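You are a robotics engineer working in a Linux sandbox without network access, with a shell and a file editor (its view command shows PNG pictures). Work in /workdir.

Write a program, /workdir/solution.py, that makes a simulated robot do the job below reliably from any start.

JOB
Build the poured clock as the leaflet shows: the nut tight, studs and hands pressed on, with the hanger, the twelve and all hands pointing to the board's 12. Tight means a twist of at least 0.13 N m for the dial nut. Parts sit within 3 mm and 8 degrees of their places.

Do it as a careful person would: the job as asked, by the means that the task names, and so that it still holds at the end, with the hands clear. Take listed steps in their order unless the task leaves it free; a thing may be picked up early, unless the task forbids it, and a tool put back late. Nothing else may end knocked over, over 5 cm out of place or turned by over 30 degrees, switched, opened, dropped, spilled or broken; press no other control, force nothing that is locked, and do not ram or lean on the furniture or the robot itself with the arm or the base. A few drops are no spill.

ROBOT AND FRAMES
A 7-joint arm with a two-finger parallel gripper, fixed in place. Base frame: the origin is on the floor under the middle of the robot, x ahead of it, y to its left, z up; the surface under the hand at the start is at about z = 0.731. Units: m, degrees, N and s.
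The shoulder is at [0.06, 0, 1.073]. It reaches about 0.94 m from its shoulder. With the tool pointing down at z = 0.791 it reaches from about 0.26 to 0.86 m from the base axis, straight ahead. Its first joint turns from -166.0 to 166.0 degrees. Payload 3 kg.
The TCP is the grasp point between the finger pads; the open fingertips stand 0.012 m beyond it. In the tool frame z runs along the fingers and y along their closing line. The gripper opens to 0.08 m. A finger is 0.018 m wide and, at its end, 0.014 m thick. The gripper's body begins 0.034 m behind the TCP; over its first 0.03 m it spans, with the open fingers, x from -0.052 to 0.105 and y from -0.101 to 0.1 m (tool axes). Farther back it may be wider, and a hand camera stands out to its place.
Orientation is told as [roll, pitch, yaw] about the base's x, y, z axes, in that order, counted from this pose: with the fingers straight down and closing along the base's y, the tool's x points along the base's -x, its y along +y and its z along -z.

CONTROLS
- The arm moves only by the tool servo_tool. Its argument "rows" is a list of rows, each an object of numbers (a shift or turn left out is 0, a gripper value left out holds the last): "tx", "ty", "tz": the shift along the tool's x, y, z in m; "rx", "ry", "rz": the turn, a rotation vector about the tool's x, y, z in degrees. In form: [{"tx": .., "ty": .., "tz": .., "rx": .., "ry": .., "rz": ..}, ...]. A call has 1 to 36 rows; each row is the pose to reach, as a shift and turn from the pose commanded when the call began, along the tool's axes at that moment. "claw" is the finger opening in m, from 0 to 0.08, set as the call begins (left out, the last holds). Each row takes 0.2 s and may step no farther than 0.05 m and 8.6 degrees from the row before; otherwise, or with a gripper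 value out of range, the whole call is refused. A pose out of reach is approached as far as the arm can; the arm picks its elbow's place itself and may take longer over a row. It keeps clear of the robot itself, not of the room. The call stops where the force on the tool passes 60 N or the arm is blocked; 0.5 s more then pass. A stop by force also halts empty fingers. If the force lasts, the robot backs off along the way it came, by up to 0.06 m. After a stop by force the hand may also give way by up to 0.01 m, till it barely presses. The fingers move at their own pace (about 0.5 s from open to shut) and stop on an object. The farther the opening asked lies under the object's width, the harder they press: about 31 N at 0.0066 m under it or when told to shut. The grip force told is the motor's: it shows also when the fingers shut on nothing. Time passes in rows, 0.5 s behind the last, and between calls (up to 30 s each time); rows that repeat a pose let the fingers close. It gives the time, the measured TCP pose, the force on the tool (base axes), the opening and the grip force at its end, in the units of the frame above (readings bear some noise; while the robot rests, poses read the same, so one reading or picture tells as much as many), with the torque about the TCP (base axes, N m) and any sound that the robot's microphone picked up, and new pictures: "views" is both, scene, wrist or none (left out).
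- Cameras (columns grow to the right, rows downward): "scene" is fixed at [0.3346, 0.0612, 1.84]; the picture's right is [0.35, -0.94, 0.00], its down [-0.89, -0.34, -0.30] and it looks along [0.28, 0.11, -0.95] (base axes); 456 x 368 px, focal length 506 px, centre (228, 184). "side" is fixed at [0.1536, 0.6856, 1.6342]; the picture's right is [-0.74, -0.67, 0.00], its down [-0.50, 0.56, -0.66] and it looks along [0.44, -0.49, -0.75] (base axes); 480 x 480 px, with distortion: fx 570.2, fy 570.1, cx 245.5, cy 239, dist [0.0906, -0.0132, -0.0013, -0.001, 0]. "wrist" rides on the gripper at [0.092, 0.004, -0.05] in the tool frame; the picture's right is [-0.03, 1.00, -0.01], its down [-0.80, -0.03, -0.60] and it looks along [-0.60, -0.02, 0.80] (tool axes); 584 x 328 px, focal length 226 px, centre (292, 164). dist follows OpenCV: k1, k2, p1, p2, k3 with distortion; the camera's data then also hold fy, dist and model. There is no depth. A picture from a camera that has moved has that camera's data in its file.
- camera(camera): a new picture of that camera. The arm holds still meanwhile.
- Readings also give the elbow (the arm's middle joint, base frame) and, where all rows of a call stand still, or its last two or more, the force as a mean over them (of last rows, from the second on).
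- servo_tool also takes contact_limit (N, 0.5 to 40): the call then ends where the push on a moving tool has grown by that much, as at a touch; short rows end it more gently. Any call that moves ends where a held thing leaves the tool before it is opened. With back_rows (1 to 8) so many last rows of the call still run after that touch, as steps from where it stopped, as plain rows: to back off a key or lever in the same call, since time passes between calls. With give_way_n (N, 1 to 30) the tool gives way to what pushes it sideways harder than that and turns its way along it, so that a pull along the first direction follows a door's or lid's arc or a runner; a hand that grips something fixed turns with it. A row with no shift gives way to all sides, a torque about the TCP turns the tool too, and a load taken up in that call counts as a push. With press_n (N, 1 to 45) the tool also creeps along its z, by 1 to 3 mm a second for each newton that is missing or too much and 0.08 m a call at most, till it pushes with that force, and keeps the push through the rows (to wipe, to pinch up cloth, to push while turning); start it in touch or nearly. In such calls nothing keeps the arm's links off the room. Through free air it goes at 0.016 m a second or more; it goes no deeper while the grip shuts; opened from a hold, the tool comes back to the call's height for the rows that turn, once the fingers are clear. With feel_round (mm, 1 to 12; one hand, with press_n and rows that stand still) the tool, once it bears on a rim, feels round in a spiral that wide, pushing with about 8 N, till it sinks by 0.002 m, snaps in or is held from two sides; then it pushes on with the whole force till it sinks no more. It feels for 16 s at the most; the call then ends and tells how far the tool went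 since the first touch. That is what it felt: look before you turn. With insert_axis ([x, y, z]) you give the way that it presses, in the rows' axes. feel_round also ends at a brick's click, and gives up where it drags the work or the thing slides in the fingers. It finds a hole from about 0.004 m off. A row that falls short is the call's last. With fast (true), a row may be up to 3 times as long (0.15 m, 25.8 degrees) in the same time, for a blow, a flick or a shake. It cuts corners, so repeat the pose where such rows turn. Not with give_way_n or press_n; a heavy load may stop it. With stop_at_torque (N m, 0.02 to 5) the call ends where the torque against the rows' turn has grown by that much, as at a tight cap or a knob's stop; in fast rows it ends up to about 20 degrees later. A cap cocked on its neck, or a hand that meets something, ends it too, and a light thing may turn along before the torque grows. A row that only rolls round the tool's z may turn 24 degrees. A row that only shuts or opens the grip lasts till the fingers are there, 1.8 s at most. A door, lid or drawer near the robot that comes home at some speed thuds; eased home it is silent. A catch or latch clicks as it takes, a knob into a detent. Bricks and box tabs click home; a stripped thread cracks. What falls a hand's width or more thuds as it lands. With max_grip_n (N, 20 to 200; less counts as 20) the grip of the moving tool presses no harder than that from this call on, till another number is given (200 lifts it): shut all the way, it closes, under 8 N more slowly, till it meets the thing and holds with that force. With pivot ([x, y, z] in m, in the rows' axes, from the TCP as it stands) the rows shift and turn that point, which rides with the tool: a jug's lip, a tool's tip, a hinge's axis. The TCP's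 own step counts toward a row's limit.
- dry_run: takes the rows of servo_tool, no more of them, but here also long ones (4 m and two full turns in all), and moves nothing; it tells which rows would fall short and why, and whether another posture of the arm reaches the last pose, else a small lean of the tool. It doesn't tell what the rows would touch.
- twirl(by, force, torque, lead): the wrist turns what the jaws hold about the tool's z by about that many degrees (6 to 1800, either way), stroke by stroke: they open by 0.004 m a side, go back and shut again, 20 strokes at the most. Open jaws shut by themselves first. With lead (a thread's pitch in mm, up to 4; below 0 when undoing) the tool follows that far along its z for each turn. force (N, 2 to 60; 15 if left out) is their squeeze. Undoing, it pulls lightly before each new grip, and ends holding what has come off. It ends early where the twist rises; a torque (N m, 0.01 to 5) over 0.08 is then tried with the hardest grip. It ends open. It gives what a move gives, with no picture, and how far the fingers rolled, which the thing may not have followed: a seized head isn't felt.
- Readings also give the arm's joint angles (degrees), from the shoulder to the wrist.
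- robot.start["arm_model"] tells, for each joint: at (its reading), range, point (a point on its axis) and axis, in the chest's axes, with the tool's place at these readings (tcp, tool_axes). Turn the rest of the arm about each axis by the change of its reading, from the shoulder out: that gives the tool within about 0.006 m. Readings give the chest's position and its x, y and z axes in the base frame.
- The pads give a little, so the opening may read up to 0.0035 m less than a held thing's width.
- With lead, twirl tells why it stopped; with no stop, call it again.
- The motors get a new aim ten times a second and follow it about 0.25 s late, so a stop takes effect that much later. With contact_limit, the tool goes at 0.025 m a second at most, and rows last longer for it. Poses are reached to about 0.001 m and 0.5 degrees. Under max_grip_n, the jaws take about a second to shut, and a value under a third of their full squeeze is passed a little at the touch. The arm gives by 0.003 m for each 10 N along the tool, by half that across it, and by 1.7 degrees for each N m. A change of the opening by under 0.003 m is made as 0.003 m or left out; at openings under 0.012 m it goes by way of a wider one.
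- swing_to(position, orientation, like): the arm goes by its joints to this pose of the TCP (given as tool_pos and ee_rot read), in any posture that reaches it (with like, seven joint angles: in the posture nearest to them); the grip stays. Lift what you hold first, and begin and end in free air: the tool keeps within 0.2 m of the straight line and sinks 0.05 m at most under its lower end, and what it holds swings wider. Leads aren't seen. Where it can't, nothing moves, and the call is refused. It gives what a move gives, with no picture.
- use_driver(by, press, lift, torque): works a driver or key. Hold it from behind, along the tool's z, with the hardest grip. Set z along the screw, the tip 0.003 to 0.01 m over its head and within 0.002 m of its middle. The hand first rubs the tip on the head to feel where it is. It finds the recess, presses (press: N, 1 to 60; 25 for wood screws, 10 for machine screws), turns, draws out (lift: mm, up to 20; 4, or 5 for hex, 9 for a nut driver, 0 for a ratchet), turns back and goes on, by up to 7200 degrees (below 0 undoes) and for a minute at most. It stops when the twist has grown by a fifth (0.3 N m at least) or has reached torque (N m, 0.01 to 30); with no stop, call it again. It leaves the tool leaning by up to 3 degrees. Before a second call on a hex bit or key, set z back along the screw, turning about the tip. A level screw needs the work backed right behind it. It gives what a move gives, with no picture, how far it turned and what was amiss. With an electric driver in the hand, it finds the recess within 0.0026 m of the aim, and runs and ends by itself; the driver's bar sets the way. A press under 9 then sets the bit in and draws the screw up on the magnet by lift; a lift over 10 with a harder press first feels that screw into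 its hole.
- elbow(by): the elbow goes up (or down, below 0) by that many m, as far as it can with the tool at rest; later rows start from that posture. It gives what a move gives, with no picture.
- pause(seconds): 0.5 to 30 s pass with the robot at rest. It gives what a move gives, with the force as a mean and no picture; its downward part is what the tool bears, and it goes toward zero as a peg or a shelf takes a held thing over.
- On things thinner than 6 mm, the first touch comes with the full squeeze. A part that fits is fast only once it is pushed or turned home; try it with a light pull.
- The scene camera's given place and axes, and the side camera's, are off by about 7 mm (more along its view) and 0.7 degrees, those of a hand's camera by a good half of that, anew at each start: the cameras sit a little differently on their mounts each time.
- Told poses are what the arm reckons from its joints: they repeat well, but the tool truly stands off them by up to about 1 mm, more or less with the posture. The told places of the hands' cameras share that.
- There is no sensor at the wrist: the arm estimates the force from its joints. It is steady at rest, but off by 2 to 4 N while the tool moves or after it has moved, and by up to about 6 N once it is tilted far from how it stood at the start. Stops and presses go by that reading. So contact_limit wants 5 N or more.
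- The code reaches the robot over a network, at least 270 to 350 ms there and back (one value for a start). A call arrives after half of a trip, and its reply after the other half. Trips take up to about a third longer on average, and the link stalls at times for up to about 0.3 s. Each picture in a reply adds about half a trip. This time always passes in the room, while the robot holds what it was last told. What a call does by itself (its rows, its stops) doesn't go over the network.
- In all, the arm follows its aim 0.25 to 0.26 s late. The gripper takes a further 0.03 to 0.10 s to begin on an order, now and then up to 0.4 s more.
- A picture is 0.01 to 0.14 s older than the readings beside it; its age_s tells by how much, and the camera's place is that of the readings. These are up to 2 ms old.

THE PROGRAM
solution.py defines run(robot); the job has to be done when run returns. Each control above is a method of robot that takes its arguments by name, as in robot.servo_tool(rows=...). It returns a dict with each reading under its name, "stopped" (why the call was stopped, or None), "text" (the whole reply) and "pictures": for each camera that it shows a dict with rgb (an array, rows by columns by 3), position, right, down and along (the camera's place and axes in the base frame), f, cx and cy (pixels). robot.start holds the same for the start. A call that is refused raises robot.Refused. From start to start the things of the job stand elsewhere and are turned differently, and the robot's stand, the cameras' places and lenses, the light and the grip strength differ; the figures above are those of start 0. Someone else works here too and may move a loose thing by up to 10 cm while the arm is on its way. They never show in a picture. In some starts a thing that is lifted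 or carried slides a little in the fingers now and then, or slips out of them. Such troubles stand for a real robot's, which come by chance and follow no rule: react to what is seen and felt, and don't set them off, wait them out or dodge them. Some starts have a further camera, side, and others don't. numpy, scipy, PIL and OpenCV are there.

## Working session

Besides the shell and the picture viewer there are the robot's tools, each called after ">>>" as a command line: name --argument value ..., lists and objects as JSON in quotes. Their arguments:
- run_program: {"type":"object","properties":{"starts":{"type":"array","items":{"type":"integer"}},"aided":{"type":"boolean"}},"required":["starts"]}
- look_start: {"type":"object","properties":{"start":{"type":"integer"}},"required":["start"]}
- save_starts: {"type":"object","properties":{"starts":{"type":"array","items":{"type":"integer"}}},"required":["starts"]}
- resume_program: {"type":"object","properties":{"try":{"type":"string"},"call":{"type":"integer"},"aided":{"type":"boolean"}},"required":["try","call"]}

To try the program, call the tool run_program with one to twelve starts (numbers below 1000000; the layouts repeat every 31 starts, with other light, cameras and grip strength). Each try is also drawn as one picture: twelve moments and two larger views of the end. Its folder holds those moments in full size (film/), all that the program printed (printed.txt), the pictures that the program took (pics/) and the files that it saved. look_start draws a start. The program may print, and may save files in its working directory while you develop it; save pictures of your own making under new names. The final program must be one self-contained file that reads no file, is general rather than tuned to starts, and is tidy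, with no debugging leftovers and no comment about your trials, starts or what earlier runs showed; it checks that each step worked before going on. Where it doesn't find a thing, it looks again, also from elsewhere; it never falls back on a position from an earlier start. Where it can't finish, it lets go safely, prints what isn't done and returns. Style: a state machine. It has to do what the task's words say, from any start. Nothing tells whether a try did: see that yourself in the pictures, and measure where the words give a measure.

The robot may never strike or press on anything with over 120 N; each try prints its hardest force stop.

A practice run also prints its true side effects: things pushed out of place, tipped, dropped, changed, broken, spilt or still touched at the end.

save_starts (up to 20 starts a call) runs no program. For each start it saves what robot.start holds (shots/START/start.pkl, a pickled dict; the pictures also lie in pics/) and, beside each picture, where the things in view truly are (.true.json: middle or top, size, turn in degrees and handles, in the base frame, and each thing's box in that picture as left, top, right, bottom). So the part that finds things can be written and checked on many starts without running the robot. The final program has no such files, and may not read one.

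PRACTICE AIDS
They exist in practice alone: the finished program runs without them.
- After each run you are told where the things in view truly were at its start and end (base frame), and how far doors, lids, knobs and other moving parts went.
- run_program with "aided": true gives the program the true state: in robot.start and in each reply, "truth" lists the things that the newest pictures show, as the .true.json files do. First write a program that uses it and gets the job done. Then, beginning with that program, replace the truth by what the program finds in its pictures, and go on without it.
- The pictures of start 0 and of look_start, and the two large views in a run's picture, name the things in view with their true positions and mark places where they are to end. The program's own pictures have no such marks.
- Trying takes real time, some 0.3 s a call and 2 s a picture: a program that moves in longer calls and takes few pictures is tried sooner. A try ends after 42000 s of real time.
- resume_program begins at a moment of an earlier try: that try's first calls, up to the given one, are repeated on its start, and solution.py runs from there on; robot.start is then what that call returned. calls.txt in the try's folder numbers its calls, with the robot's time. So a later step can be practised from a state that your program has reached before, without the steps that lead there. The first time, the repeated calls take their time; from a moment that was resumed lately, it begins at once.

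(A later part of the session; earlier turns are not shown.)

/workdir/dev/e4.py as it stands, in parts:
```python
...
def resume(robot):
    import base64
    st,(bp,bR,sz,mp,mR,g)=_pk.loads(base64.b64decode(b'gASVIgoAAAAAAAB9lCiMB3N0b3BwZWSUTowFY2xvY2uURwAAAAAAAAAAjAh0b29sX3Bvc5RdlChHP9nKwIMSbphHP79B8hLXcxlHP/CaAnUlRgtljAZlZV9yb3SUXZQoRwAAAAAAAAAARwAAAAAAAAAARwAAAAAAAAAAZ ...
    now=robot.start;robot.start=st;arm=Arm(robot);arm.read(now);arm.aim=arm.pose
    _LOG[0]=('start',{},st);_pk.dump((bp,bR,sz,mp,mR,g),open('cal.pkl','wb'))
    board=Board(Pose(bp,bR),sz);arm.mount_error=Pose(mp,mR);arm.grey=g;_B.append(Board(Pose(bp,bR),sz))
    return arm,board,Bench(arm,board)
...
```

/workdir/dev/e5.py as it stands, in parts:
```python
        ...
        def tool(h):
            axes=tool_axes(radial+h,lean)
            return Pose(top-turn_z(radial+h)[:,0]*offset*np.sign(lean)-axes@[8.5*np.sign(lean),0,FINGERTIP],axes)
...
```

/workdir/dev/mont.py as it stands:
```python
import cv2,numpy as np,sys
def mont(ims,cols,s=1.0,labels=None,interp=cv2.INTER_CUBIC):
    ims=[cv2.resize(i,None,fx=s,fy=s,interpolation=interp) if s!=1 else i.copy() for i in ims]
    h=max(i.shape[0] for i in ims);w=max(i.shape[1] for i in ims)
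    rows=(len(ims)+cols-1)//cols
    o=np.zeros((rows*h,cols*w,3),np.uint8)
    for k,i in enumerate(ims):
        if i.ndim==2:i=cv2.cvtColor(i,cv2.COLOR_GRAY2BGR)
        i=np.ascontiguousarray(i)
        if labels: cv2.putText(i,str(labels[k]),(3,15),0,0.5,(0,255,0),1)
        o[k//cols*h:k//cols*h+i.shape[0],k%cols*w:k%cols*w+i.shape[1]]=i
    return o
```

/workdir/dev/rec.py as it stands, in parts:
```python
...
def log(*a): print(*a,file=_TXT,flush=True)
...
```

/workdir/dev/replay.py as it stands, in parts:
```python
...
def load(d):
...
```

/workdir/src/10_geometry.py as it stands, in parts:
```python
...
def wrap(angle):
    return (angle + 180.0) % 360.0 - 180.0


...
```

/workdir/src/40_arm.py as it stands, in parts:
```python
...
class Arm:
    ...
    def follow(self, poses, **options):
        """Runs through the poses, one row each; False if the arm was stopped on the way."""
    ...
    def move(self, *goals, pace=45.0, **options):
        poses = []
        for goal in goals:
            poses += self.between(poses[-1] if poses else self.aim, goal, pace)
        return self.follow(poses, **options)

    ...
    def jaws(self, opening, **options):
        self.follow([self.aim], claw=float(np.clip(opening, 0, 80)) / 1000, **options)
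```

```bash
cd /workdir/dev && cat mk.sh rec.py e3.py e5.py e4.py mkstate.py lg.sh show.py replay.py
```

```text
#!/bin/bash
# mk.sh [experiment.py]
cd /workdir; cat src/*.py ${1:+dev/$1} dev/rec.py > solution.py; python3 -m py_compile solution.py

# ---- dev recorder
import pickle as _pk, traceback as _tb
_LOG=[]; _TXT=open('log.txt','w')
def log(*a): print(*a,file=_TXT,flush=True)
np.set_printoptions(suppress=True,precision=2,linewidth=200)
_B=[];_LAST={}
def _truth(T):
    b=_B[-1];n=0
    for t in T:
        key=t['name']
        if key=='hour stud':
            c=np.array(t['centre']);key=None
            if any(k[0]=='S' and length(np.array(v[0])-c)<.0012 for k,v in _LAST.items()): continue
            key='S%d'%len(_LAST)
        v=(t['centre'],t['yaw'],t['tilt'])
        if _LAST.get(key)!=v:
            _LAST[key]=v; log('      T',t['name'],b.local(np.array(t['centre'])*1000).round(1),'yaw %.0f'%wrap(t['yaw']+90-b.pose.yaw),'tilt',t['tilt'],'z',((np.array(t['foot_top_z'])*1000-b.pose.p[2])/b.size).round(1))
def _loc(o):
    if not _B: return o['tool_pos'],o['ee_rot']
    b=_B[-1];return b.local(np.array(o['tool_pos'])*1000).round(1),np.round(np.array(o['ee_rot'])-[0,0,b.pose.yaw],1)
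class _Rec:
    def __init__(s,r): s._r=r; s.start=r.start; s.Refused=r.Refused; _LOG.append(('start',{},r.start))
    def __getattr__(s,n):
        def f(**k):
            try: o=getattr(s._r,n)(**k)
            except s._r.Refused as e:
                log('REFUSED',n,e); _LOG.append((n,k,{'refused':str(e)})); raise
            _LOG.append((n,k,o))
            skip=('stopped','text','clock','tool_pos','ee_rot','force','moment','opening','grip_force','joint angles','elbow',"joints allow a turn about the tool's z of",'chest position','chest axes','truth','pictures','taken')
            ex={a:b for a,b in o.items() if a not in skip}
            kk={a:(len(b) if a=='rows' else (round(b,4) if isinstance(b,float) else b)) for a,b in k.items()}
            if 'tool_pos' in o: log(f'  #{len(_LOG)-1} {o["clock"]:.0f}s',n[:5],kk,*_loc(o),'F',o['force'],'o',round(o['opening']*1000,1),o['grip_force'],o['stopped'] or '',ex or '')
            else: log(f'  #{len(_LOG)-1}',n,kk,o['text'] if n!='camera' else '')
            if 'truth' in o and _B: _truth(o['truth'])
            return o
        return f
_run=run
def run(robot):
    try: _run(_Rec(robot))
    except Exception: log(_tb.format_exc()); print(_tb.format_exc()[-600:])
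    finally: _pk.dump(_LOG,open('log.pkl','wb')); _TXT.close()

def find(bench,k,rest):
    arm,board=bench.arm,bench.board
    pt=board.at(*rest,k.rest_z+k.height)
    bench.travel(bench.viewpoint(pt,board.pose.yaw,45,45),claw=.05);views=[arm.look()]
    f=search(views,k.shape,board.place(*rest,k.rest_z),board.size,22 if not k.pointed else 35,1.0,ALL_YAWS if k.pointed else [0],k.colour,k.patches)
    p,q=refine(views,k.shape,f[0][1],board.size,[3,3,.2,0,0,5 if k.pointed else 0])
    log('found',k.name,f[0][0],q,board.local(p.p),wrap(p.yaw-board.pose.yaw))
    return p,views
def pick(bench,k,rest,seat):
    arm,board=bench.arm,bench.board
    p,views=find(bench,k,rest)
    take,put=bench.grasp(k,p,seat)
    bench.travel(take.raised(25));views.append(arm.look())
    p2,q=refine(views,k.shape,p,board.size,[3,3,.3,0,0,5 if k.pointed else 0])
    log('refined',q,board.local(p2.p),wrap(p2.yaw-board.pose.yaw))
    G=p.inverse()@take; seat=put@G.inverse()
    take=p2@G
    arm.jaws(k.width+12)
    arm.settle(take.raised(k.height+3))
    arm.move(arm.aim.raised(-k.height-3),pace=4,contact_limit=8)
    arm.jaws(k.width*board.size-.5 if k is RUBBER else 0); arm.look()
    hold=arm.pose.inverse()@p2
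    log('hold',hold.p,'open',arm.opening,k.width*board.size)
    arm.move(arm.aim.raised(25),pace=10);arm.look()
    return hold,seat
def put(bench,k,hold,seat,above,stop=0):
    arm,board=bench.arm,bench.board
    goal=seat@hold.inverse()
    arm.move(arm.aim.raised(60))
    bench.travel(goal.raised(above+10));arm.settle(goal.raised(above));arm.look()
    if above>25: arm.move(arm.aim.raised(-(above-21)),pace=4,contact_limit=8);above=21;log('miss',arm.pose.p-goal.p)
    arm.move(arm.aim.raised(-above+stop),pace=3,contact_limit=8);log('miss',arm.pose.p-goal.p);arm.look()
def release(bench,k):
    arm=bench.arm
    arm.jaws(k.width+8);arm.move(arm.aim.raised(45),pace=15);arm.look()
def setup(robot):
    arm=Arm(robot)
    board,sc=spot_board(View(robot.start['pictures']['scene']),731)
    board,q,wide=calibrate_on_board(arm,board);_B.append(board)
    log('board',board.pose.p,board.pose.yaw,board.size,'q',q,'mount',arm.mount_error.p,turn_vector(arm.mount_error.R),arm.grey)
    _pk.dump((board.pose.p,board.pose.R,board.size,arm.mount_error.p,arm.mount_error.R,arm.grey),open('cal.pkl','wb'))
    return arm,board,Bench(arm,board)
def strokes(bench,face,angle):
    arm=bench.arm;radial=bearing(face.p-arm.shoulder);best=[]
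    top=face(UP*FACE_THICKNESS*bench.board.size)
    for offset,lean in ((0,0),(0,12),(0,-20),(8,-28),(15,-34),(22,-40)):
        def tool(h):
            axes=tool_axes(radial+h,lean)
            return Pose(top-turn_z(radial+h)[:,0]*offset*np.sign(lean)-axes@[8.5*np.sign(lean),0,FINGERTIP],axes)
        runs=[[]]
        for h in range(-110,205,5):
            if bench.allows(tool(h).raised(2),80): runs[-1].append(h)
            else: runs.append([])
        r=max(runs,key=len);log(offset,lean,r[:1],r[-1:])
        if len(r)>1:
            sw=min(abs(angle),r[-1]-r[0],100);mid=np.clip(20,r[0]+sw/2,r[-1]-sw/2)
            P=[tool(mid+np.sign(angle)*sw*t) for t in np.linspace(-.5,.5,int(sw/4)+2)]
            if len(P)>len(best): best=P
            if sw>=min(abs(angle),55): break
    return best
def see_face(bench):
    arm,board=bench.arm,bench.board;s=board.size
    pt=board.at(*STAND,62);views=[]
    for h,past,z in ((-30,-90,110),):
        bench.travel(bench.viewpoint(pt,board.pose.yaw+h,past-20,z),claw=.08);views.append(arm.look())
    k=FACE
    f=search(views,k.shape,board.place(*STAND,k.rest_z),s,40,2,ALL_YAWS,k.colour,k.patches)
    p,q=refine(views,k.shape,f[0][1],s,[3,3,.5,0,0,5]);log('face',f[0][0],q,board.local(p.p),wrap(p.yaw-board.pose.yaw))
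    bench.loose['face']=[pillar(board.local(p.p),90,61.5)]
    return p
def spin(bench,want):
    arm,board=bench.arm,bench.board
    for n in range(6):
        p=see_face(bench);a=wrap(board.pose.yaw+want-p.yaw)
        if abs(a)<4: return p
        P=strokes(bench,p,a)
        bench.travel(P[0].raised(8));arm.move(P[0].raised(-4),pace=3,contact_limit=9)
        arm.follow([q.raised(-3.5) for q in P],contact_limit=20)
        arm.move(P[-1].raised(30))
def face(bench):
    arm,board=bench.arm,bench.board;s=board.size
    p=spin(bench,27);del bench.loose['face']
    H=board.pose.yaw-53;R=90*s
    t0=under_rim(p.raised(-1),R,H,26,80,-1);back=-t0.R[:,2]*30
    assert arm.move(arm.aim.raised(40),t0.shifted(back).raised(90),t0.shifted(back).raised(15),pace=30)
    assert arm.move(t0.shifted(back),t0,pace=5,contact_limit=10)
    arm.jaws(0);t=t0
    arm.move(t.raised(20),pace=5)
    arm.move(t.raised(90),pace=15);arm.look()
    H2=H+board.pose.yaw-p.yaw;seat=board.place(0,0,POST_TOP)
    d=max(post@turn_z(H2-board.pose.yaw)[:2,0] for post in POSTS)+6
    def lay(tilt):
        f=tipped_face(seat,H2,tilt,0);return f.raised(d*s*np.tan(np.radians(tilt)))
    t=under_rim(lay(18).raised(1),R,H2,18,6*s,-1);log('room',bench.room(t,6))
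    arm.move(t.raised(70),t.raised(25),pace=20);arm.settle(t.raised(16));arm.look();arm.robot.camera(camera='scene')
    arm.move(t,pace=4,contact_limit=8)
    arm.jaws(30);arm.jaws(55);arm.jaws(80)
    t=under_rim(lay(0).raised(-1),R,H2,27,80,-1);log('room',bench.room(t,80));arm.move(t,pace=3)
    arm.look()
    t=t.shifted(-turn_z(H2)[:,0]*35);arm.move(t,pace=8);arm.move(t.raised(80))
    bench.loose['face']=[pillar((0,0),90,76.4)]
    bench.travel(board.tool(30,0,170));arm.look()

def find(bench,k,rest):
    arm,board=bench.arm,bench.board
    pt=board.at(*rest,k.rest_z+k.height)
    bench.travel(bench.viewpoint(pt,board.pose.yaw,45,45),claw=.05);views=[arm.look()]
    f=search(views,k.shape,board.place(*rest,k.rest_z),board.size,22 if not k.pointed else 35,1.0,ALL_YAWS if k.pointed else [0],k.colour,k.patches)
    p,q=refine(views,k.shape,f[0][1],board.size,[3,3,.2,0,0,5 if k.pointed else 0])
    log('found',k.name,f[0][0],q,board.local(p.p),wrap(p.yaw-board.pose.yaw))
    return p,views
def pick(bench,k,rest,seat):
    arm,board=bench.arm,bench.board
    p,views=find(bench,k,rest)
    take,put=bench.grasp(k,p,seat)
    bench.travel(take.raised(25));views.append(arm.look())
    p2,q=refine(views,k.shape,p,board.size,[3,3,.3,0,0,5 if k.pointed else 0])
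    log('refined',q,board.local(p2.p),wrap(p2.yaw-board.pose.yaw))
    G=p.inverse()@take; seat=put@G.inverse()
    take=p2@G
    arm.jaws(k.width+12)
    arm.settle(take.raised(k.height+3))
    arm.move(arm.aim.raised(-k.height-3),pace=4,contact_limit=8)
    arm.jaws(k.width*board.size-.5 if k is RUBBER else 0); arm.look()
    hold=arm.pose.inverse()@p2
    log('hold',hold.p,'open',arm.opening,k.width*board.size)
    arm.move(arm.aim.raised(25),pace=10);arm.look()
    return hold,seat
def put(bench,k,hold,seat,above,stop=0):
    arm,board=bench.arm,bench.board
    goal=seat@hold.inverse()
    arm.move(arm.aim.raised(60))
    bench.travel(goal.raised(above+10));arm.settle(goal.raised(above));arm.look()
    if above>25: arm.move(arm.aim.raised(-(above-21)),pace=4,contact_limit=8);above=21;log('miss',arm.pose.p-goal.p)
    arm.move(arm.aim.raised(-above+stop),pace=3,contact_limit=8);log('miss',arm.pose.p-goal.p);arm.look()
def release(bench,k):
    arm=bench.arm
    arm.jaws(k.width+8);arm.move(arm.aim.raised(45),pace=15);arm.look()
def setup(robot):
    arm=Arm(robot)
    board,sc=spot_board(View(robot.start['pictures']['scene']),731)
    board,q,wide=calibrate_on_board(arm,board);_B.append(board)
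    log('board',board.pose.p,board.pose.yaw,board.size,'q',q,'mount',arm.mount_error.p,turn_vector(arm.mount_error.R),arm.grey)
    _pk.dump((board.pose.p,board.pose.R,board.size,arm.mount_error.p,arm.mount_error.R,arm.grey),open('cal.pkl','wb'))
    return arm,board,Bench(arm,board)

def resume(robot):
    import base64
    st,(bp,bR,sz,mp,mR,g)=_pk.loads(base64.b64decode(b'gASVIgoAAAAAAAB9lCiMB3N0b3BwZWSUTowFY2xvY2uURwAAAAAAAAAAjAh0b29sX3Bvc5RdlChHP9nKwIMSbphHP79B8hLXcxlHP/CaAnUlRgtljAZlZV9yb3SUXZQoRwAAAAAAAAAARwAAAAAAAAAARwAAAAAAAAAAZYwFZm9yY2WUXZQoRwAAAAAAAAAARwAAAAAAAAAARwAAAAAAAAAAZYwGbW9tZW50lF2UKEcAAAAAAAAAAEcAAAAAAAAAAEcAAAAAAAAAAGWMB29wZW5pbmeURz+0dFOO801qjApncmlwX2ZvcmNllEcAAAAAAAAAAIwMam9pbnQgYW5nbGVzlF2UKEdAMpmZmZmZmkfAPpmZmZmZmkc/7MzMzMzMzUdAY0AAAAAAAEc/4zMzMzMzM0dATFmZmZmZmkdAMxmZmZmZmmWMBWVsYm93lF2UKEe/mp++dsi0OUe/m8AaNuLrHEc/9jC+De0ojWWMDmNoZXN0IHBvc2l0aW9ulF2UKEe/Gjbi6xxDLUe/Gjbi6xxDLUc/8SsCDEm6XmWMCmNoZXN0IGF4ZXOUXZQoXZQoRz/wAAAAAAAARwAAAAAAAAAARwAAAAAAAAAAZV2UKEcAAAAAAAAAAEc/8AAAAAAAAEcAAAAAAAAAAGVdlChHAAAAAAAAAABHAAAAAAAAAABHP/AAAAAAAABlZYwJYXJtX21vZGVslH2UKIwCYXSUXZQoR0AynCj1wo9cR8A+nrhR64UfRz/uZmZmZmZmR0BjP64UeuFIRz/i4UeuFHrhR0BMVHrhR64UR0AzHCj1wo9cZYwFcmFuZ2WUXZQoXZQoR8BkgAAAAAAAR0BkgAAAAAAAZV2UKEfAWMAAAAAAAEdAWMAAAAAAAGVdlChHwGSAAAAAAABHQGSAAAAAAABlXZQoR0AYAAAAAAAAR0BlwAAAAAAAZV2UKEfAZIAAAAAAAEdAZIAAAAAAAGVdlChHwECAAAAAAABHQGZgAAAAAABlXZQoR8BqIAAAAAAAR0BdwAAAAAAAZWWMBXBvaW50lF2UKF2UKEc/rrhR64UeuEcAAAAAAAAAAEcAAAAAAAAAAGVdlChHP664UeuFHrhHAAAAAAAAAABHAAAAAAAAAABlXZQoR7+3rhR64UeuR7+qURnOB19wRz/RZs9B8hLXZV2UKEe/mlEZzgdfcEe/nA6+36Q/5kc/1BiTdLxqf2VdlChHP9R5Pdl/YrdHP7fb9If8uSRHP8X2/SH/LkllXZQoRz/UeT3Zf2K3Rz+32/SH/LkkRz/F9v0h/y5JZV2UKEc/2crAgxJumEc/vztkWhysCEc/sImgJ1JUYWVljARheGlzlF2UKF2UKEcAAAAAAAAAAEcAAAAAAAAAAEc/8AAAAAAAAGVdlChHv9RtxdY4hllHP+5TjvNNahZHAAAAAAAAAABlXZQoR7/e5I6Kcd5qR7/E0BOpKjBVRz/rigkC3gDSZV2UKEe/1Ur08NhE0Ec/7i0OVgQYk0e/gTQE6kqMFWVdlChHP+lATqSowVVHP9F/YraufVZHv+Gaa1Cw8nxlXZQoR7/U8nuy/sVtRz/uPJ7sv7FbRz8qNuLrHEMtZV2UKEe/Q6kqMFUyYUcAAAAAAAAAAEe/8AAAAAAAAGVljAZzbGlkZXOUXZQoiYmJiYmJiWWMA3RjcJRdlChHP9nKwIMSbphHP787ZFocrAhHv6If8uSOinJljAl0b29sX2F4ZXOUXZQoXZQoR7/wAAAAAAAARz8aNuLrHEMtRz9DqSowVTJhZV2UKEc/Gjbi6xxDLUc/8AAAAAAAAEcAAAAAAAAAAGVdlChHv0OpKjBVMmFHAAAAAAAAAABHv/AAAAAAAABlZXWMCHBpY3R1cmVzlH2UjAV3cmlzdJR9lCiMCHBvc2l0aW9ulIwWbnVtcHkuX2NvcmUubXVsdGlhcnJheZSMDF9yZWNvbnN0cnVjdJSTlIwFbnVtcHmUjAduZGFycmF5lJOUSwCFlEMBYpSHlFKUKEsBSwOFlG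hIjAVkdHlwZZSTlIwCZjiUiYiHlFKUKEsDjAE8lE5OTkr/////Sv////9LAHSUYolDGCS5/If029M/2T15WKg1vT8TYcPTK2XxP5R0lGKMBXJpZ2h0lGhHaEpLAIWUaEyHlFKUKEsBSwOFlGhUiUMYeAskKH6MqT8awFsgQfHvP23F/rJ78qC/lHSUYowEZG93bpRoR2hKSwCFlGhMh5RSlChLAUsDhZRoVIlDGCSX/5B+++o/w9MrZRnimL+NKO0NvjDhP5R0lGKMBWFsb25nlGhHaEpLAIWUaEyHlFKUKEsBSwOFlGhUiUMYxY8xdy0h4T/EsS5uowGsv5wzorQ3+Oq/lHSUYowBZpRHQGepmZmZmZqMAmN4lEdAckAAAAAAAIwCY3mUR0BkgAAAAAAAjAVhZ2Vfc5RHP764UeuFHriMA3JnYpRoR2hKSwCFlGhMh5RSlChLAUsISwhLA4eUaFGMAnUxlImIh5RSlChLA4wBfJROTk5K/////0r/////SwB0lGKJQ8AAAAAAAAAAAAAAAAAAAAAAAAAAAAAAAAAAAAAAAAAAAAAAAAAAAAAAAAAAAAAAAAAAAAAAAAAAAAAAAAAAAAAAAAAAAAAAAAAAAAAAAAAAAAAAAAAAAAAAAAAAAAAAAAAAAAAAAAAAAAAAAAAAAAAAAAAAAAAAAAAAAAAAAAAAAAAAAAAAAAAAAAAAAAAAAAAAAAAAAAAAAAAAAAAAAAAAAAAAAAAAAAAAAAAAAAAAAAAAAAAAAAAAAAAAAAAAAACUdJRidXN1KGhHaEpLAIWUaEyHlFKUKEsBSwOFlGhRjAJmOJSJiIeUUpQoSwNoVU5OTkr/////Sv////9LAHSUYolDGOyH4GS36YZAR3k1XfWHVMARpLWOixeHQJR0lGJoR2hKSwCFlGhMh5RSlChLAUsDSwOGlGiEiUNIPrarAyBp7z9+si2b7nPIvwAAAAAAAAAAfLItm+5zyD8+tqsDIGnvPwAAAAAAAAAAAAAAAAAAAAAAAAAAAAAAAAAAAAAAAPA/lHSUYmhFjAZzY2FsYXKUk5RoUYwCZjiUiYiHlFKUKEsDaFVOTk5K/////0r/////SwB0lGJDCAamONploe4/lIaUUpRoR2hKSwCFlGhMh5RSlChLAUsDhZRohIlDGFhpVvx3jPg/51QAbItYHMCTxEXPS7YYQJR0lGJoR2hKSwCFlGhMh5RSlChLAUsDSwOGlGiEiUNIZhlQZNr/7z9aa/6th6R1P+NtIYq+F2e/ydD5SAuidb+o+zr/4f/vPyRMiPrKx0s/cOzH3A0hZz8VgzwpxkpLv9DD9On2/+8/lHSUYmhHaEpLAIWUaEyHlFKUKEsBSwOFlGhRjAJmNJSJiIeUUpQoSwNoVU5OTkr/////Sv////9LAHSUYolDDBtTHEOs7BJDTGAPQ5R0lGJ0lIaULg=='))
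    now=robot.start;robot.start=st;arm=Arm(robot);arm.read(now);arm.aim=arm.pose
    _LOG[0]=('start',{},st);_pk.dump((bp,bR,sz,mp,mR,g),open('cal.pkl','wb'))
    board=Board(Pose(bp,bR),sz);arm.mount_error=Pose(mp,mR);arm.grey=g;_B.append(Board(Pose(bp,bR),sz))
    return arm,board,Bench(arm,board)
def tr(arm,board):
    return [(t['name'][-6:],round(wrap(t['yaw']+90-board.pose.yaw))) for t in arm.reply['truth'] if t['name'] in('dial nut','poured clock face','clock hanger')]
def run(robot):
    arm,board,bench=resume(robot);s=board.size
    arm.jaws(28);z=96.0
    for n in range(6):
        arm.move(board.tool(0,0,z,180));arm.move(board.tool(0,0,z,180));arm.jaws(0,max_grip_n=20 if n<3 else 200)
        arm.follow([board.tool(0,0,z-a/360,180-a) for a in range(20,301,20)],stop_at_torque=.25);z-=300/360
        log('S',n,arm.reply['moment'],arm.force,arm.stopped,tr(arm,board));arm.jaws(28,max_grip_n=200)
    arm.move(board.tool(0,0,z,180));arm.jaws(0)
    for a in range(10,301,10):
        arm.follow([board.tool(0,0,z-a/720,180-a)]);log('S',a,round(arm.pose.yaw-arm.aim.yaw,1),arm.reply['moment'][2],tr(arm,board),{k:v for k,v in arm.reply.items() if 'sound' in k or 'heard' in k})
    arm.jaws(28)
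from replay import *
import base64
d=sys.argv[1]
L=pickle.load(open(f'/workdir/runs/{d}/log.pkl','rb'));st={k:v for k,v in L[0][2].items() if k not in('pictures','truth','text')}
w=dict(L[0][2]['pictures']['wrist']);w['rgb']=np.zeros((8,8,3),np.uint8);st['pictures']={'wrist':w}
cal=pickle.load(open(f'/workdir/runs/{d}/cal.pkl','rb'))
open('/workdir/dev/state.py','w').write(f'''
def resume(robot):
    import base64
    st,(bp,bR,sz,mp,mR,g)=_pk.loads(base64.b64decode({base64.b64encode(pickle.dumps((st,cal)))!r}))
    now=robot.start;robot.start=st;arm=Arm(robot);arm.read(now);arm.aim=arm.pose
    _LOG[0]=('start',{{}},st);_pk.dump((bp,bR,sz,mp,mR,g),open('cal.pkl','wb'))
    board=Board(Pose(bp,bR),sz);arm.mount_error=Pose(mp,mR);arm.grey=g;_B.append(Board(Pose(bp,bR),sz))
    return arm,board,Bench(arm,board)
''')
#!/bin/bash
# lg.sh run from to
awk -v a=$2 -v b=${3:-99999} '/^  #/{n=substr($1,2)+0} n>=a&&n<=b' /workdir/runs/$1/log.txt | grep -v ' camera ' | sed -e "s/{'mean force[^}]*}//; s/'//g; s/ servo / /; s/rows: /r/; s/contact_limit: /cl/; s/  */ /g; s/\[ /[/g; s/clock //; s/ washer//; s/the force on the tool changed by as much as was asked.*/touch/" | cut -c1-${4:-170}
import sys,pickle,cv2,numpy as np
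from mont import mont
# show.py run calls... [crop=x0,y0,x1,y1] [s=2] [cols=4]
a=sys.argv[1:];o=dict(x.split('=') for x in a if '=' in x);a=[x for x in a if '=' not in x]
ims=[];lab=[]
for x in a:
    if not x.isdigit(): L=pickle.load(open(f'/workdir/runs/{x}/log.pkl','rb'));continue
    for c,p in L[int(x)][2]['pictures'].items():
        im=np.asarray(p['rgb'])[:,:,::-1]
        if 'crop' in o: x0,y0,x1,y1=map(int,o['crop'].split(','));im=im[y0:y1,x0:x1]
        ims.append(im);lab.append(x)
cv2.imwrite('/workdir/v/a.png',mont(ims,int(o.get('cols',4)),float(o.get('s',1)),lab))
from lib import *
class Replay:
    """plays a log back as a robot (calls must be the same as in the run)"""
    class Refused(Exception): pass
    def __init__(s,d):
        s.L=pickle.load(open(f'/workdir/runs/{d}/log.pkl','rb')); s.start=s.L[0][2]; s.i=1
    def __getattr__(s,n):
        def f(**k):
            while s.L[s.i][0]!=n: s.i+=1
            s.i+=1; return s.L[s.i-1][2]
        return f
def load(d):
    import os
    r=Replay(d); arm=Arm(r)
    p=f'/workdir/runs/{d}/cal.pkl'
    if os.path.exists(p):
        bp,bR,sz,mp,mR,g=pickle.load(open(p,'rb'));board=Board(Pose(bp,bR),sz);arm.mount_error=Pose(mp,mR);arm.grey=g
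    else:
        board,sc=spot_board(View(r.start['pictures']['scene']),731)
        board,q,wide=calibrate_on_board(arm,board)
        pickle.dump((board.pose.p,board.pose.R,board.size,arm.mount_error.p,arm.mount_error.R,arm.grey),open(p,'wb'))
    V={};op=80
    for i,(n,k,o) in enumerate(r.L):
        if 'opening' in o: op=o['opening']*1000
        if i and 'wrist' in o.get('pictures',{}): V[i]=arm.mounted(View(o['pictures']['wrist']),op)
    return arm,board,V,r.L
```

View /workdir/start0/pics/000_scene.png

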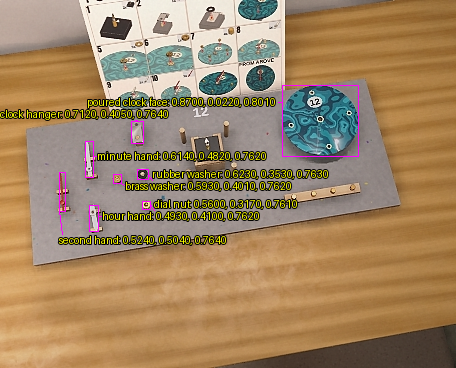

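View /workdir/start0/pics/000_side.png

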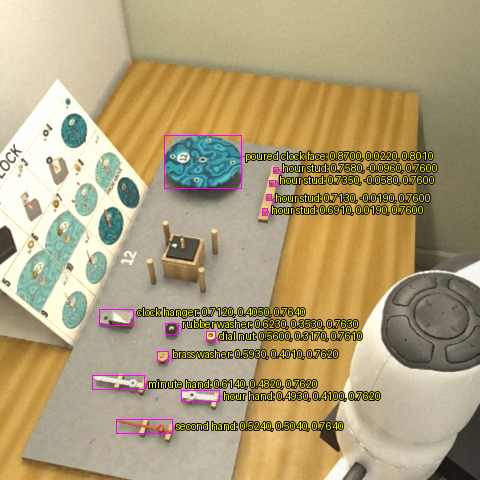

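```bash
cd /workdir && ls runs runs/018_start3 && cat runs/018_start3/calls.txt | tail -5 && tail -42 runs/018_start3/log.txt | grep '^S' | tail -12; cat dev/lib.py dev/truth.py; python3 - <<'E'
import json,glob
f=sorted(glob.glob('/workdir/shots/0/pics/*scene*.true.json'))[0]
for t in json.load(open(f)) if isinstance(json.load(open(f)),list) else json.load(open(f))['things']: print({k:v for k,v in t.items() if k!='box'})
E
```

```text
runs:
003_start5
004_start18
004_start3
004_start5
004_start9
006_start1
006_start3
007_start3
008_start3
009_start3
010_start3
011_start3
012_start3
013_start3
014_start3
015_start15
015_start3
016_start3
017_start3
018_start3

runs/018_start3:
cal.pkl
calls.txt
film
film.png
log.pkl
log.txt
printed.txt
solution.py
221 377.9 s servo_tool
222 379.0 s servo_tool
223 380.0 s servo_tool
224 381.1 s servo_tool
225 382.3 s servo_tool
S 220 -0.1 0.12 [('hanger', 0), ('k face', 0), ('al nut', 147)] {}
S 230 0.1 0.06 [('hanger', -1), ('k face', 0), ('al nut', 138)] {}
S 240 -0.0 0.12 [('hanger', -1), ('k face', -1), ('al nut', 128)] {}
S 250 0.1 -0.02 [('hanger', -2), ('k face', -1), ('al nut', 118)] {}
S 260 0.2 0.01 [('hanger', -2), ('k face', -1), ('al nut', 109)] {}
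S 270 -0.0 0.11 [('hanger', -2), ('k face', -2), ('al nut', 99)] {}
S 280 0.5 0.1 [('hanger', -2), ('k face', -2), ('al nut', 91)] {}
S 290 0.3 0.09 [('hanger', -2), ('k face', -2), ('al nut', 81)] {}
S 300 0.1 0.17 [('hanger', -2), ('k face', -2), ('al nut', 71)] {}
import glob,sys,pickle,time
from mont import mont
for _f in sorted(glob.glob('/workdir/src/*.py')): exec(compile(open(_f).read(),_f,'exec'))
np.set_printoptions(suppress=True,precision=2,linewidth=200)
def draw(v,E,s=3,box=None,c=None):
    im=cv2.resize(np.ascontiguousarray(v.rgb[:,:,::-1]).clip(0,255).astype(np.uint8),None,fx=s,fy=s,interpolation=cv2.INTER_CUBIC)
    P0=v.project(E[:,:3]);P=(P0+.5)*s-.5;ok=sample(v.open,P0)>.99
    for p,k in zip(P,ok): cv2.circle(im,(int(round(p[0])),int(round(p[1]))),1 if s>1 else 0,(0,255,0) if k else (255,0,255),-1)
    if box:
        P=P[P[:,0]>-1000]
        c=((P.min(0)+P.max(0))/2 if c is None else (v.project(c)+.5)*s).astype(int); x0=int(np.clip(c[0]-box*s//2,0,im.shape[1]-box*s));y0=int(np.clip(c[1]-box*s//2,0,im.shape[0]-box*s)); im=im[y0:y0+box*s,x0:x0+box*s]
    return im
import json,numpy as np,pickle,os
def things(i):
    out=[]
    for c in ['scene','side','wrist']:
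        p=f'/workdir/shots/{i}/pics/000_{c}.true.json'
        if not os.path.exists(p): continue
        for t in json.load(open(p))['things']:
            if not any(t['name']==u['name'] and t.get('centre')==u.get('centre') for u in out): out.append(t)
    return out
def start(i): return pickle.load(open(f'/workdir/shots/{i}/start.pkl','rb'))
def rz(a):
    c,s=np.cos(np.radians(a)),np.sin(np.radians(a)); return np.array([[c,-s,0],[s,c,0],[0,0,1.]])
def board(T):
    """origin (mm, board top), yaw of u axis, scale"""
    r=[t for t in T if t['name']=='rubber washer'][0]; rc=np.array(r['centre'])*1000
    A=[complex(-160,-20)];B=[complex(*rc[:2])]
    for t in T:
        if t['name']=='hour stud':
            c=np.array(t['centre'])*1000;q=rz(r['yaw']).T@(c-rc);s=q[1]/-115
            k=np.clip(round((q[0]/s-160-179.5)/47),0,3);A.append(complex(179.5+47*k,-135));B.append(complex(*c[:2]))
    if len(A)==5:
        o=np.argsort([abs(b-B[0]) for b in B]);B=[B[i] for i in o];A=[A[0]]+[complex(179.5+47*k,-135) for k in range(4)]
    (m,o),*_=np.linalg.lstsq(np.c_[A,np.ones(len(A))],np.array(B),rcond=None)
    return np.array([o.real,o.imag,rc[2]-17.3*abs(m)]),np.degrees(np.angle(m)),abs(m)
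{'name': 'clock hanger', 'centre': [0.712, 0.405, 0.764], 'size': [0.023, 0.059, 0.016], 'yaw': -60.0, 'tilt': 0, 'foot_top_z': [0.756, 0.772]}
{'name': 'rubber washer', 'centre': [0.623, 0.353, 0.763], 'size': [0.023, 0.023, 0.002], 'yaw': -60.0, 'tilt': 0, 'foot_top_z': [0.762, 0.764]}
{'name': 'poured clock face', 'centre': [0.87, 0.022, 0.801], 'size': [0.171, 0.17, 0.006], 'yaw': -56.0, 'tilt': 0, 'foot_top_z': [0.798, 0.804]}
{'name': 'brass washer', 'centre': [0.593, 0.401, 0.762], 'size': [0.019, 0.019, 0.002], 'yaw': -64.0, 'tilt': 0, 'foot_top_z': [0.762, 0.763]}
{'name': 'dial nut', 'centre': [0.56, 0.317, 0.761], 'size': [0.017, 0.017, 0.006], 'yaw': 118.0, 'tilt': 0, 'foot_top_z': [0.758, 0.764]}
{'name': 'hour stud', 'centre': [0.691, 0.019, 0.76], 'size': [0.011, 0.011, 0.015], 'yaw': -50.0, 'tilt': 0, 'foot_top_z': [0.753, 0.768]}
{'name': 'hour stud', 'centre': [0.713, -0.019, 0.76], 'size': [0.011, 0.011, 0.015], 'yaw': -127.0, 'tilt': 0, 'foot_top_z': [0.753, 0.768]}
{'name': 'hour stud', 'centre': [0.735, -0.058, 0.76], 'size': [0.011, 0.011, 0.015], 'yaw': 94.0, 'tilt': 0, 'foot_top_z': [0.753, 0.768]}
{'name': 'hour stud', 'centre': [0.758, -0.096, 0.76], 'size': [0.011, 0.011, 0.015], 'yaw': 160.0, 'tilt': 0, 'foot_top_z': [0.753, 0.768]}
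{'name': 'hour hand', 'centre': [0.493, 0.41, 0.762], 'size': [0.015, 0.061, 0.006], 'yaw': 126.0, 'tilt': 0, 'foot_top_z': [0.76, 0.765]}
{'name': 'minute hand', 'centre': [0.614, 0.482, 0.762], 'size': [0.013, 0.087, 0.006], 'yaw': -59.0, 'tilt': 0, 'foot_top_z': [0.76, 0.765]}
{'name': 'second hand', 'centre': [0.524, 0.504, 0.764], 'size': [0.01, 0.091, 0.009], 'yaw': -60.0, 'tilt': 0, 'foot_top_z': [0.76, 0.768]}
```

```bash
cd /workdir/dev && cat > x1.py <<'E'
def tr(arm,board):
    return [(t['name'][-6:],round(wrap(t['yaw']+90-board.pose.yaw))) for t in arm.reply['truth'] if t['name'] in('dial nut','poured clock face','clock hanger')]
def run(robot):
    arm,board,bench=resume(robot);s=board.size
    z=90.3
    for n in range(2):
        arm.jaws(28)
        arm.move(board.tool(0,0,z,180));arm.move(board.tool(0,0,z,180));arm.jaws(0)
        for a in range(0,301,10):
            arm.follow([board.tool(0,0,z,180-a)]*3);log('S',a,round(arm.pose.yaw-arm.aim.yaw,1),arm.reply['moment'][2],arm.force,tr(arm,board),{k:v for k,v in arm.reply.items() if 'sound' in k or 'heard' in k})
            if a==100: log('TEXT',arm.reply['text'][:1500])
    arm.jaws(28)
E
cat e3.py state.py x1.py > e4.py; ./mk.sh e4.py
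```

```text
(no output)
```

>>> resume_program --try "018_start3" --call 225 --aided true

```text
start 3: the program ran to its end; ended at 504 s after 75 calls; force stops 0; side effects: the hand isn't clear of clock hanger; picture: runs/019_start3/film.png
truly, at the start (base frame, m): clock hanger middle [0.788, 0.085, 0.757], turned -79.0 degrees; rubber washer middle [0.685, 0.065, 0.756], turned -79.0 degrees; poured clock face middle [0.815, -0.333, 0.795], turned 96.0 degrees; brass washer middle [0.676, 0.121, 0.755], turned -107.0 degrees; dial nut middle [0.615, 0.052, 0.754], turned -90.0 degrees; hour stud middle [0.64, -0.276, 0.753], turned -173.0 degrees; hour stud middle [0.648, -0.32, 0.753], turned 51.0 degrees; hour stud middle [0.657, -0.364, 0.753], turned -103.0 degrees; hour stud middle [0.666, -0.408, 0.753], turned -113.0 degrees; hour hand middle [0.578, 0.162, 0.755], turned 122.0 degrees; minute hand middle [0.718, 0.188, 0.755], turned -79.0 degrees; second hand middle [0.641, 0.241, 0.757], turned -79.0 degrees
truly, at the end (base frame, m): poured clock face middle [0.734, -0.082, 0.809], turned -97.0 degrees; brass washer middle [0.734, -0.082, 0.812], turned -131.0 degrees; dial nut middle [0.733, -0.082, 0.816], turned -132.0 degrees; hour stud middle [0.64, -0.276, 0.753], turned -173.0 degrees; hour stud middle [0.648, -0.32, 0.753], turned 51.0 degrees; hour stud middle [0.657, -0.364, 0.753], turned -103.0 degrees; hour stud middle [0.666, -0.408, 0.753], turned -113.0 degrees; hour hand middle [0.578, 0.162, 0.755], turned 122.0 degrees; minute hand middle [0.718, 0.188, 0.755], turned -79.0 degrees; second hand middle [0.641, 0.241, 0.757], turned -79.0 degrees; clock movement middle [0.733, -0.082, 0.813], turned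 -80.0 degrees; clock work board middle [0.715, -0.086, 0.765], turned -79.0 degrees; clock leaflet middle [0.97, -0.036, 0.856], turned -79.0 degrees
```

```bash
cd /workdir && grep -E '^S' runs/019_start3/log.txt | sed "s/[()',]//g; s/  */ /g" | head -48; grep -A12 '^TEXT' runs/019_start3/log.txt | head -14 | cut -c1-400; cat runs/019_start3/printed.txt | tail; dev/lg.sh 018_start3 220 226
```

```text
S 0 -0.0 -0.02 [-0.6 0.5 2.2] [k face -2 al nut 71] {}
S 10 0.1 0.18 [2.4 0. 0.8] [k face -3 al nut 61] {}
S 20 0.2 0.22 [ 0.8 -1.3 0.7] [k face -3 al nut 52] {}
S 30 0.2 0.1 [ 1.3 -2.4 0.6] [k face -3 al nut 42] {}
S 40 0.3 0.05 [-0.2 -1.6 0.9] [k face -4 al nut 32] {}
S 50 0.4 0.39 [-0.1 -0.7 0.6] [k face -4 al nut 22] {}
S 60 0.4 0.2 [ 1.2 -0.5 2.2] [k face -5 al nut 13] {}
S 70 0.2 0.15 [ 1.1 -1.8 1.1] [k face -5 al nut 7] {}
S 80 0.1 0.23 [3.6 0.7 1.5] [k face -6 al nut -2] {}
S 90 0.6 0.24 [ 3.2 -0.6 1. ] [k face -6 al nut -11] {}
S 100 0.6 0.23 [4.4 0.6 0.4] [k face -7 al nut -20] {}
S 110 0.3 0.18 [5.2 0.8 0. ] [k face -7 al nut -28] {}
S 120 0.3 0.21 [5.1 1.6 1.4] [k face -8 al nut -35] {}
S 130 -0.0 0.18 [ 1.2 -1.2 1. ] [k face -8 al nut -36] {}
S 140 0.3 0.21 [ 1. -0.9 0.1] [k face -9 al nut -36] {}
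S 150 0.4 0.29 [0.7 1.1 0.4] [k face -9 al nut -37] {}
S 160 0.4 0.07 [ 3.8 -1.9 0.8] [k face -9 al nut -38] {}
S 170 0.3 0.17 [ 1.4 -0.9 0.9] [k face -10 al nut -40] {}
S 180 0.2 0.07 [ 0.2 -1.1 0.1] [k face -10 al nut -40] {}
S 190 0.2 0.09 [-1.5 -1. 2. ] [k face -10 al nut -40] {}
S 200 0.3 0.25 [-1.3 -0.5 0.3] [k face -11 al nut -41] {}
S 210 0.1 0.17 [ 0.3 -1.8 2.9] [k face -11 al nut -42] {}
S 220 0.4 0.31 [-0.5 2.3 2. ] [k face -12 al nut -43] {}
S 230 -0.0 0.09 [ 0.8 -0.8 0.8] [k face -12 al nut -43] {}
S 240 0.2 0.29 [ 1.9 -0.6 0.7] [k face -12 al nut -44] {}
S 250 0.4 0.21 [ 1.3 -1.1 2.2] [k face -13 al nut -44] {}
S 260 0.2 0.3 [ 2.5 1.9 -0.1] [k face -13 al nut -45] {}
S 270 0.4 0.23 [5.1 1. 0.4] [k face -14 al nut -46] {}
S 280 -0.0 0.13 [2.4 1.4 1.4] [k face -14 al nut -46] {}
S 290 0.2 0.17 [-0.5 -1.1 3.5] [k face -14 al nut -46] {}
S 300 0.3 0.06 [ 3.6 -0.9 0.4] [k face -14 al nut -47] {}
S 0 0.2 0.05 [1.5 0.8 1.5] [k face -14 al nut -47] {}
S 10 0.3 0.19 [ 0.9 -0.9 1.6] [k face -14 al nut -47] {}
S 20 0.3 0.16 [0.2 1. 1.3] [k face -15 al nut -47] {}
S 30 0.1 0.16 [-0.4 -0.2 2.6] [k face -15 al nut -48] {}
S 40 0.3 0.22 [ 1.2 -2.2 0.9] [k face -16 al nut -49] {}
S 50 0.3 0.13 [-1.6 -1.6 3. ] [k face -16 al nut -50] {}
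S 60 0.1 0.02 [ 0.7 -0.8 0.5] [k face -16 al nut -50] {}
S 70 0.2 0.34 [ 0.1 -0.3 0.9] [k face -16 al nut -50] {}
S 80 0.4 0.18 [2.6 2.3 0.2] [k face -17 al nut -51] {}
S 90 0.4 0.16 [3.3 1.1 0.8] [k face -17 al nut -51] {}
S 100 0.3 0.15 [ 2.1 0.2 -0.4] [k face -17 al nut -52] {}
S 110 0.3 0.18 [ 1. -0.6 1.6] [k face -18 al nut -52] {}
S 120 0.1 0.27 [ 4.9 -2.5 -0.4] [k face -18 al nut -53] {}
S 130 0.3 0.24 [-0.2 -1.7 1. ] [k face -18 al nut -53] {}
S 140 0.5 0.23 [ 0.6 -0.2 0.5] [k face -18 al nut -53] {}
S 150 0.2 0.1 [1.9 0.1 0. ] [k face -18 al nut -53] {}
S 160 0.3 0.17 [-0.1 1. 1.7] [k face -18 al nut -53] {}
TEXT clock: 413.3
tool_pos: [0.7333, -0.0815, 0.8264]
ee_rot: [-0.3, 0.0, 91.6]
force: [4.4, 0.6, 0.4]
mean force: [4.38, 0.28, 0.54]
moment: [0.03, 0.09, 0.23]
opening: 0.0155
grip_force: 66.9
joint angles: [14.1, 43.7, -24.0, 96.0, 23.5, 45.0, -112.3]
elbow: [0.3329, 0.034, 1.249]
joints allow a turn about the tool's z of: [250.0, -140.0]
chest position: [0.0, -0.0001, 1.073]
chest axes: [[1.0, 0.0, -0.0001], [0.0, 1.0, 0.0], [0.0001, 0.0, 1.0]]
--
```

```bash
cd /workdir/dev && grep -E '^S' ../runs/018_start3/log.txt | sed "s/[()',]//g; s/  */ /g" | head -28 | cut -c1-120; grep -E '^  #' ../runs/018_start3/log.txt | wc -l; cat > x1.py <<'E'
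def tr(arm,board):
    return [(t['name'][-6:],round(wrap(t['yaw']+90-board.pose.yaw))) for t in arm.reply['truth'] if t['name'] in('dial nut','poured clock face','clock hanger')]
def run(robot):
    arm,board,bench=resume(robot);s=board.size
    z=90.6
    for tq in (.1,.1,.15,.15,.2,.2,.25,.3,.35,.4,.5,.6,.8):
        arm.jaws(28)
        arm.move(board.tool(0,0,z,180));arm.move(board.tool(0,0,z,180));arm.jaws(0)
        arm.follow([board.tool(0,0,z,180-a) for a in range(15,301,15)],stop_at_torque=tq)
        log('S',tq,round(wrap(arm.pose.yaw+180-board.pose.yaw)),arm.reply['moment'][2],arm.force,tr(arm,board),arm.stopped)
    arm.jaws(28)
E
cat e3.py state.py x1.py > e4.py; ./mk.sh e4.py
```

```text
S 0 [0.29 -0.11 0.05] [ 0.4 -1.8 0.8] None [hanger -1 k face 0 al nut 65]
S 1 [0.11 0.05 0.07] [0.6 0. 0.7] None [hanger -1 k face 0 al nut 125]
S 2 [0.13 0.19 0.0] [ 1.6 -1.1 0.6] None [hanger -1 k face 0 al nut -175]
S 3 [0.18 0.21 -0.01] [ 1.5 -0.8 0.9] None [hanger 0 k face 0 al nut -114]
S 4 [0.23 0.11 0.07] [ 1.2 -1.3 1.2] None [hanger -1 k face 0 al nut -53]
S 5 [0.28 -0.04 0.16] [ 0.6 -3. 2.4] None [hanger -1 k face 1 al nut 7]
S 10 -0.1 0.04 [hanger -1 k face 0 al nut -3] {}
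S 20 -0.0 0.12 [hanger -1 k face 0 al nut -13] {}
S 30 -0.1 0.07 [hanger -1 k face 0 al nut -23] {}
S 40 0.3 0.15 [hanger 0 k face 0 al nut -33] {}
S 50 0.2 0.01 [hanger 0 k face 0 al nut -43] {}
S 60 0.2 0.06 [hanger -1 k face 0 al nut -53] {}
S 70 0.2 0.13 [hanger -1 k face 0 al nut -63] {}
S 80 -0.0 -0.04 [hanger 0 k face 0 al nut -73] {}
S 90 -0.2 0.0 [hanger 0 k face 0 al nut -83] {}
S 100 0.2 0.13 [hanger 0 k face 0 al nut -93] {}
S 110 -0.1 0.05 [hanger 0 k face 0 al nut -103] {}
S 120 0.2 -0.05 [hanger 0 k face 0 al nut -113] {}
S 130 -0.1 0.06 [hanger 0 k face 0 al nut -123] {}
S 140 0.3 -0.02 [hanger 0 k face 0 al nut -133] {}
S 150 0.3 -0.02 [hanger 0 k face 0 al nut -143] {}
S 160 0.1 0.07 [hanger 0 k face 0 al nut -153] {}
S 170 0.2 -0.01 [hanger 0 k face 0 al nut -163] {}
S 180 -0.0 0.04 [hanger 0 k face 0 al nut -173] {}
S 190 -0.0 0.11 [hanger 0 k face 0 al nut 177] {}
S 200 0.1 0.07 [hanger 0 k face 0 al nut 167] {}
S 210 0.3 0.03 [hanger 0 k face 0 al nut 158] {}
S 220 -0.1 0.12 [hanger 0 k face 0 al nut 147] {}
77
```

>>> resume_program --try "018_start3" --call 200 --aided true

```text
start 3: the program ran to its end; ended at 493 s after 70 calls; force stops 0; side effects: the hand isn't clear of clock hanger; picture: runs/020_start3/film.png
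truly, at the start (base frame, m): clock hanger middle [0.788, 0.085, 0.757], turned -79.0 degrees; rubber washer middle [0.685, 0.065, 0.756], turned -79.0 degrees; poured clock face middle [0.815, -0.333, 0.795], turned 96.0 degrees; brass washer middle [0.676, 0.121, 0.755], turned -107.0 degrees; dial nut middle [0.615, 0.052, 0.754], turned -90.0 degrees; hour stud middle [0.64, -0.276, 0.753], turned -173.0 degrees; hour stud middle [0.648, -0.32, 0.753], turned 51.0 degrees; hour stud middle [0.657, -0.364, 0.753], turned -103.0 degrees; hour stud middle [0.666, -0.408, 0.753], turned -113.0 degrees; hour hand middle [0.578, 0.162, 0.755], turned 122.0 degrees; minute hand middle [0.718, 0.188, 0.755], turned -79.0 degrees; second hand middle [0.641, 0.241, 0.757], turned -79.0 degrees
truly, at the end (base frame, m): poured clock face middle [0.734, -0.082, 0.809], turned -94.0 degrees; brass washer middle [0.734, -0.082, 0.812], turned -127.0 degrees; dial nut middle [0.734, -0.082, 0.816], turned -144.0 degrees; hour stud middle [0.64, -0.276, 0.753], turned -173.0 degrees; hour stud middle [0.648, -0.32, 0.753], turned 51.0 degrees; hour stud middle [0.657, -0.364, 0.753], turned -103.0 degrees; hour stud middle [0.666, -0.408, 0.753], turned -113.0 degrees; hour hand middle [0.578, 0.162, 0.755], turned 122.0 degrees; minute hand middle [0.718, 0.188, 0.755], turned -79.0 degrees; second hand middle [0.641, 0.241, 0.757], turned -79.0 degrees; clock movement middle [0.734, -0.082, 0.813], turned -80.0 degrees; clock work board middle [0.715, -0.086, 0.765], turned -79.0 degrees; clock leaflet middle [0.97, -0.036, 0.856], turned -79.0 degrees
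```

```bash
cd /workdir && grep -E '^S' runs/020_start3/log.txt | sed "s/[()',]//g; s/  */ /g" | cut -c1-250
```

```text
S 0.1 64 -0.05 [ 0. -0.2 0.4] [k face 0 al nut -170] stopped in row 9: the torque grew by the amount asked; the commanded pose is now the measured one
S 0.1 122 0.0 [ 1.1 -1.4 1.5] [k face 1 al nut 133] stopped in row 5: the torque grew by the amount asked; the commanded pose is now the measured one
S 0.15 164 0.21 [ 0.7 -0.9 1.3] [k face 1 al nut 116] stopped in row 3: the torque grew by the amount asked; the commanded pose is now the measured one
S 0.15 175 -0.11 [0.6 0.1 1.3] [k face 1 al nut 111] stopped in row 2: the torque grew by the amount asked; the commanded pose is now the measured one
S 0.2 120 -0.05 [ 1.5 -0.5 1.9] [k face 0 al nut 51] stopped in row 5: the torque grew by the amount asked; the commanded pose is now the measured one
S 0.2 122 -0.07 [ 1.1 -0.4 1.1] [k face 0 al nut 6] stopped in row 5: the torque grew by the amount asked; the commanded pose is now the measured one
S 0.25 168 0.02 [2.2 0.2 0.6] [k face 0 al nut 4] stopped in row 3: the torque grew by the amount asked; the commanded pose is now the measured one
S 0.3 163 -0.02 [ 1. -0.3 0.1] [k face 0 al nut 5] stopped in row 3: the torque grew by the amount asked; the commanded pose is now the measured one
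S 0.35 135 0.07 [ 0.4 -1.7 0.3] [k face -1 al nut -13] stopped in row 4: the torque grew by the amount asked; the commanded pose is now the measured one
S 0.4 164 0.04 [ 0.4 -0.6 2.9] [k face -1 al nut -32] stopped in row 3: the torque grew by the amount asked; the commanded pose is now the measured one
S 0.5 -120 0.31 [-2.4 0. 4.6] [k face -7 al nut -46] None
S 0.6 -120 0.26 [ 3.7 -0.7 0.2] [k face -12 al nut -60] None
S 0.8 -120 0.21 [ 0. -0.9 2.8] [k face -15 al nut -65] None
```

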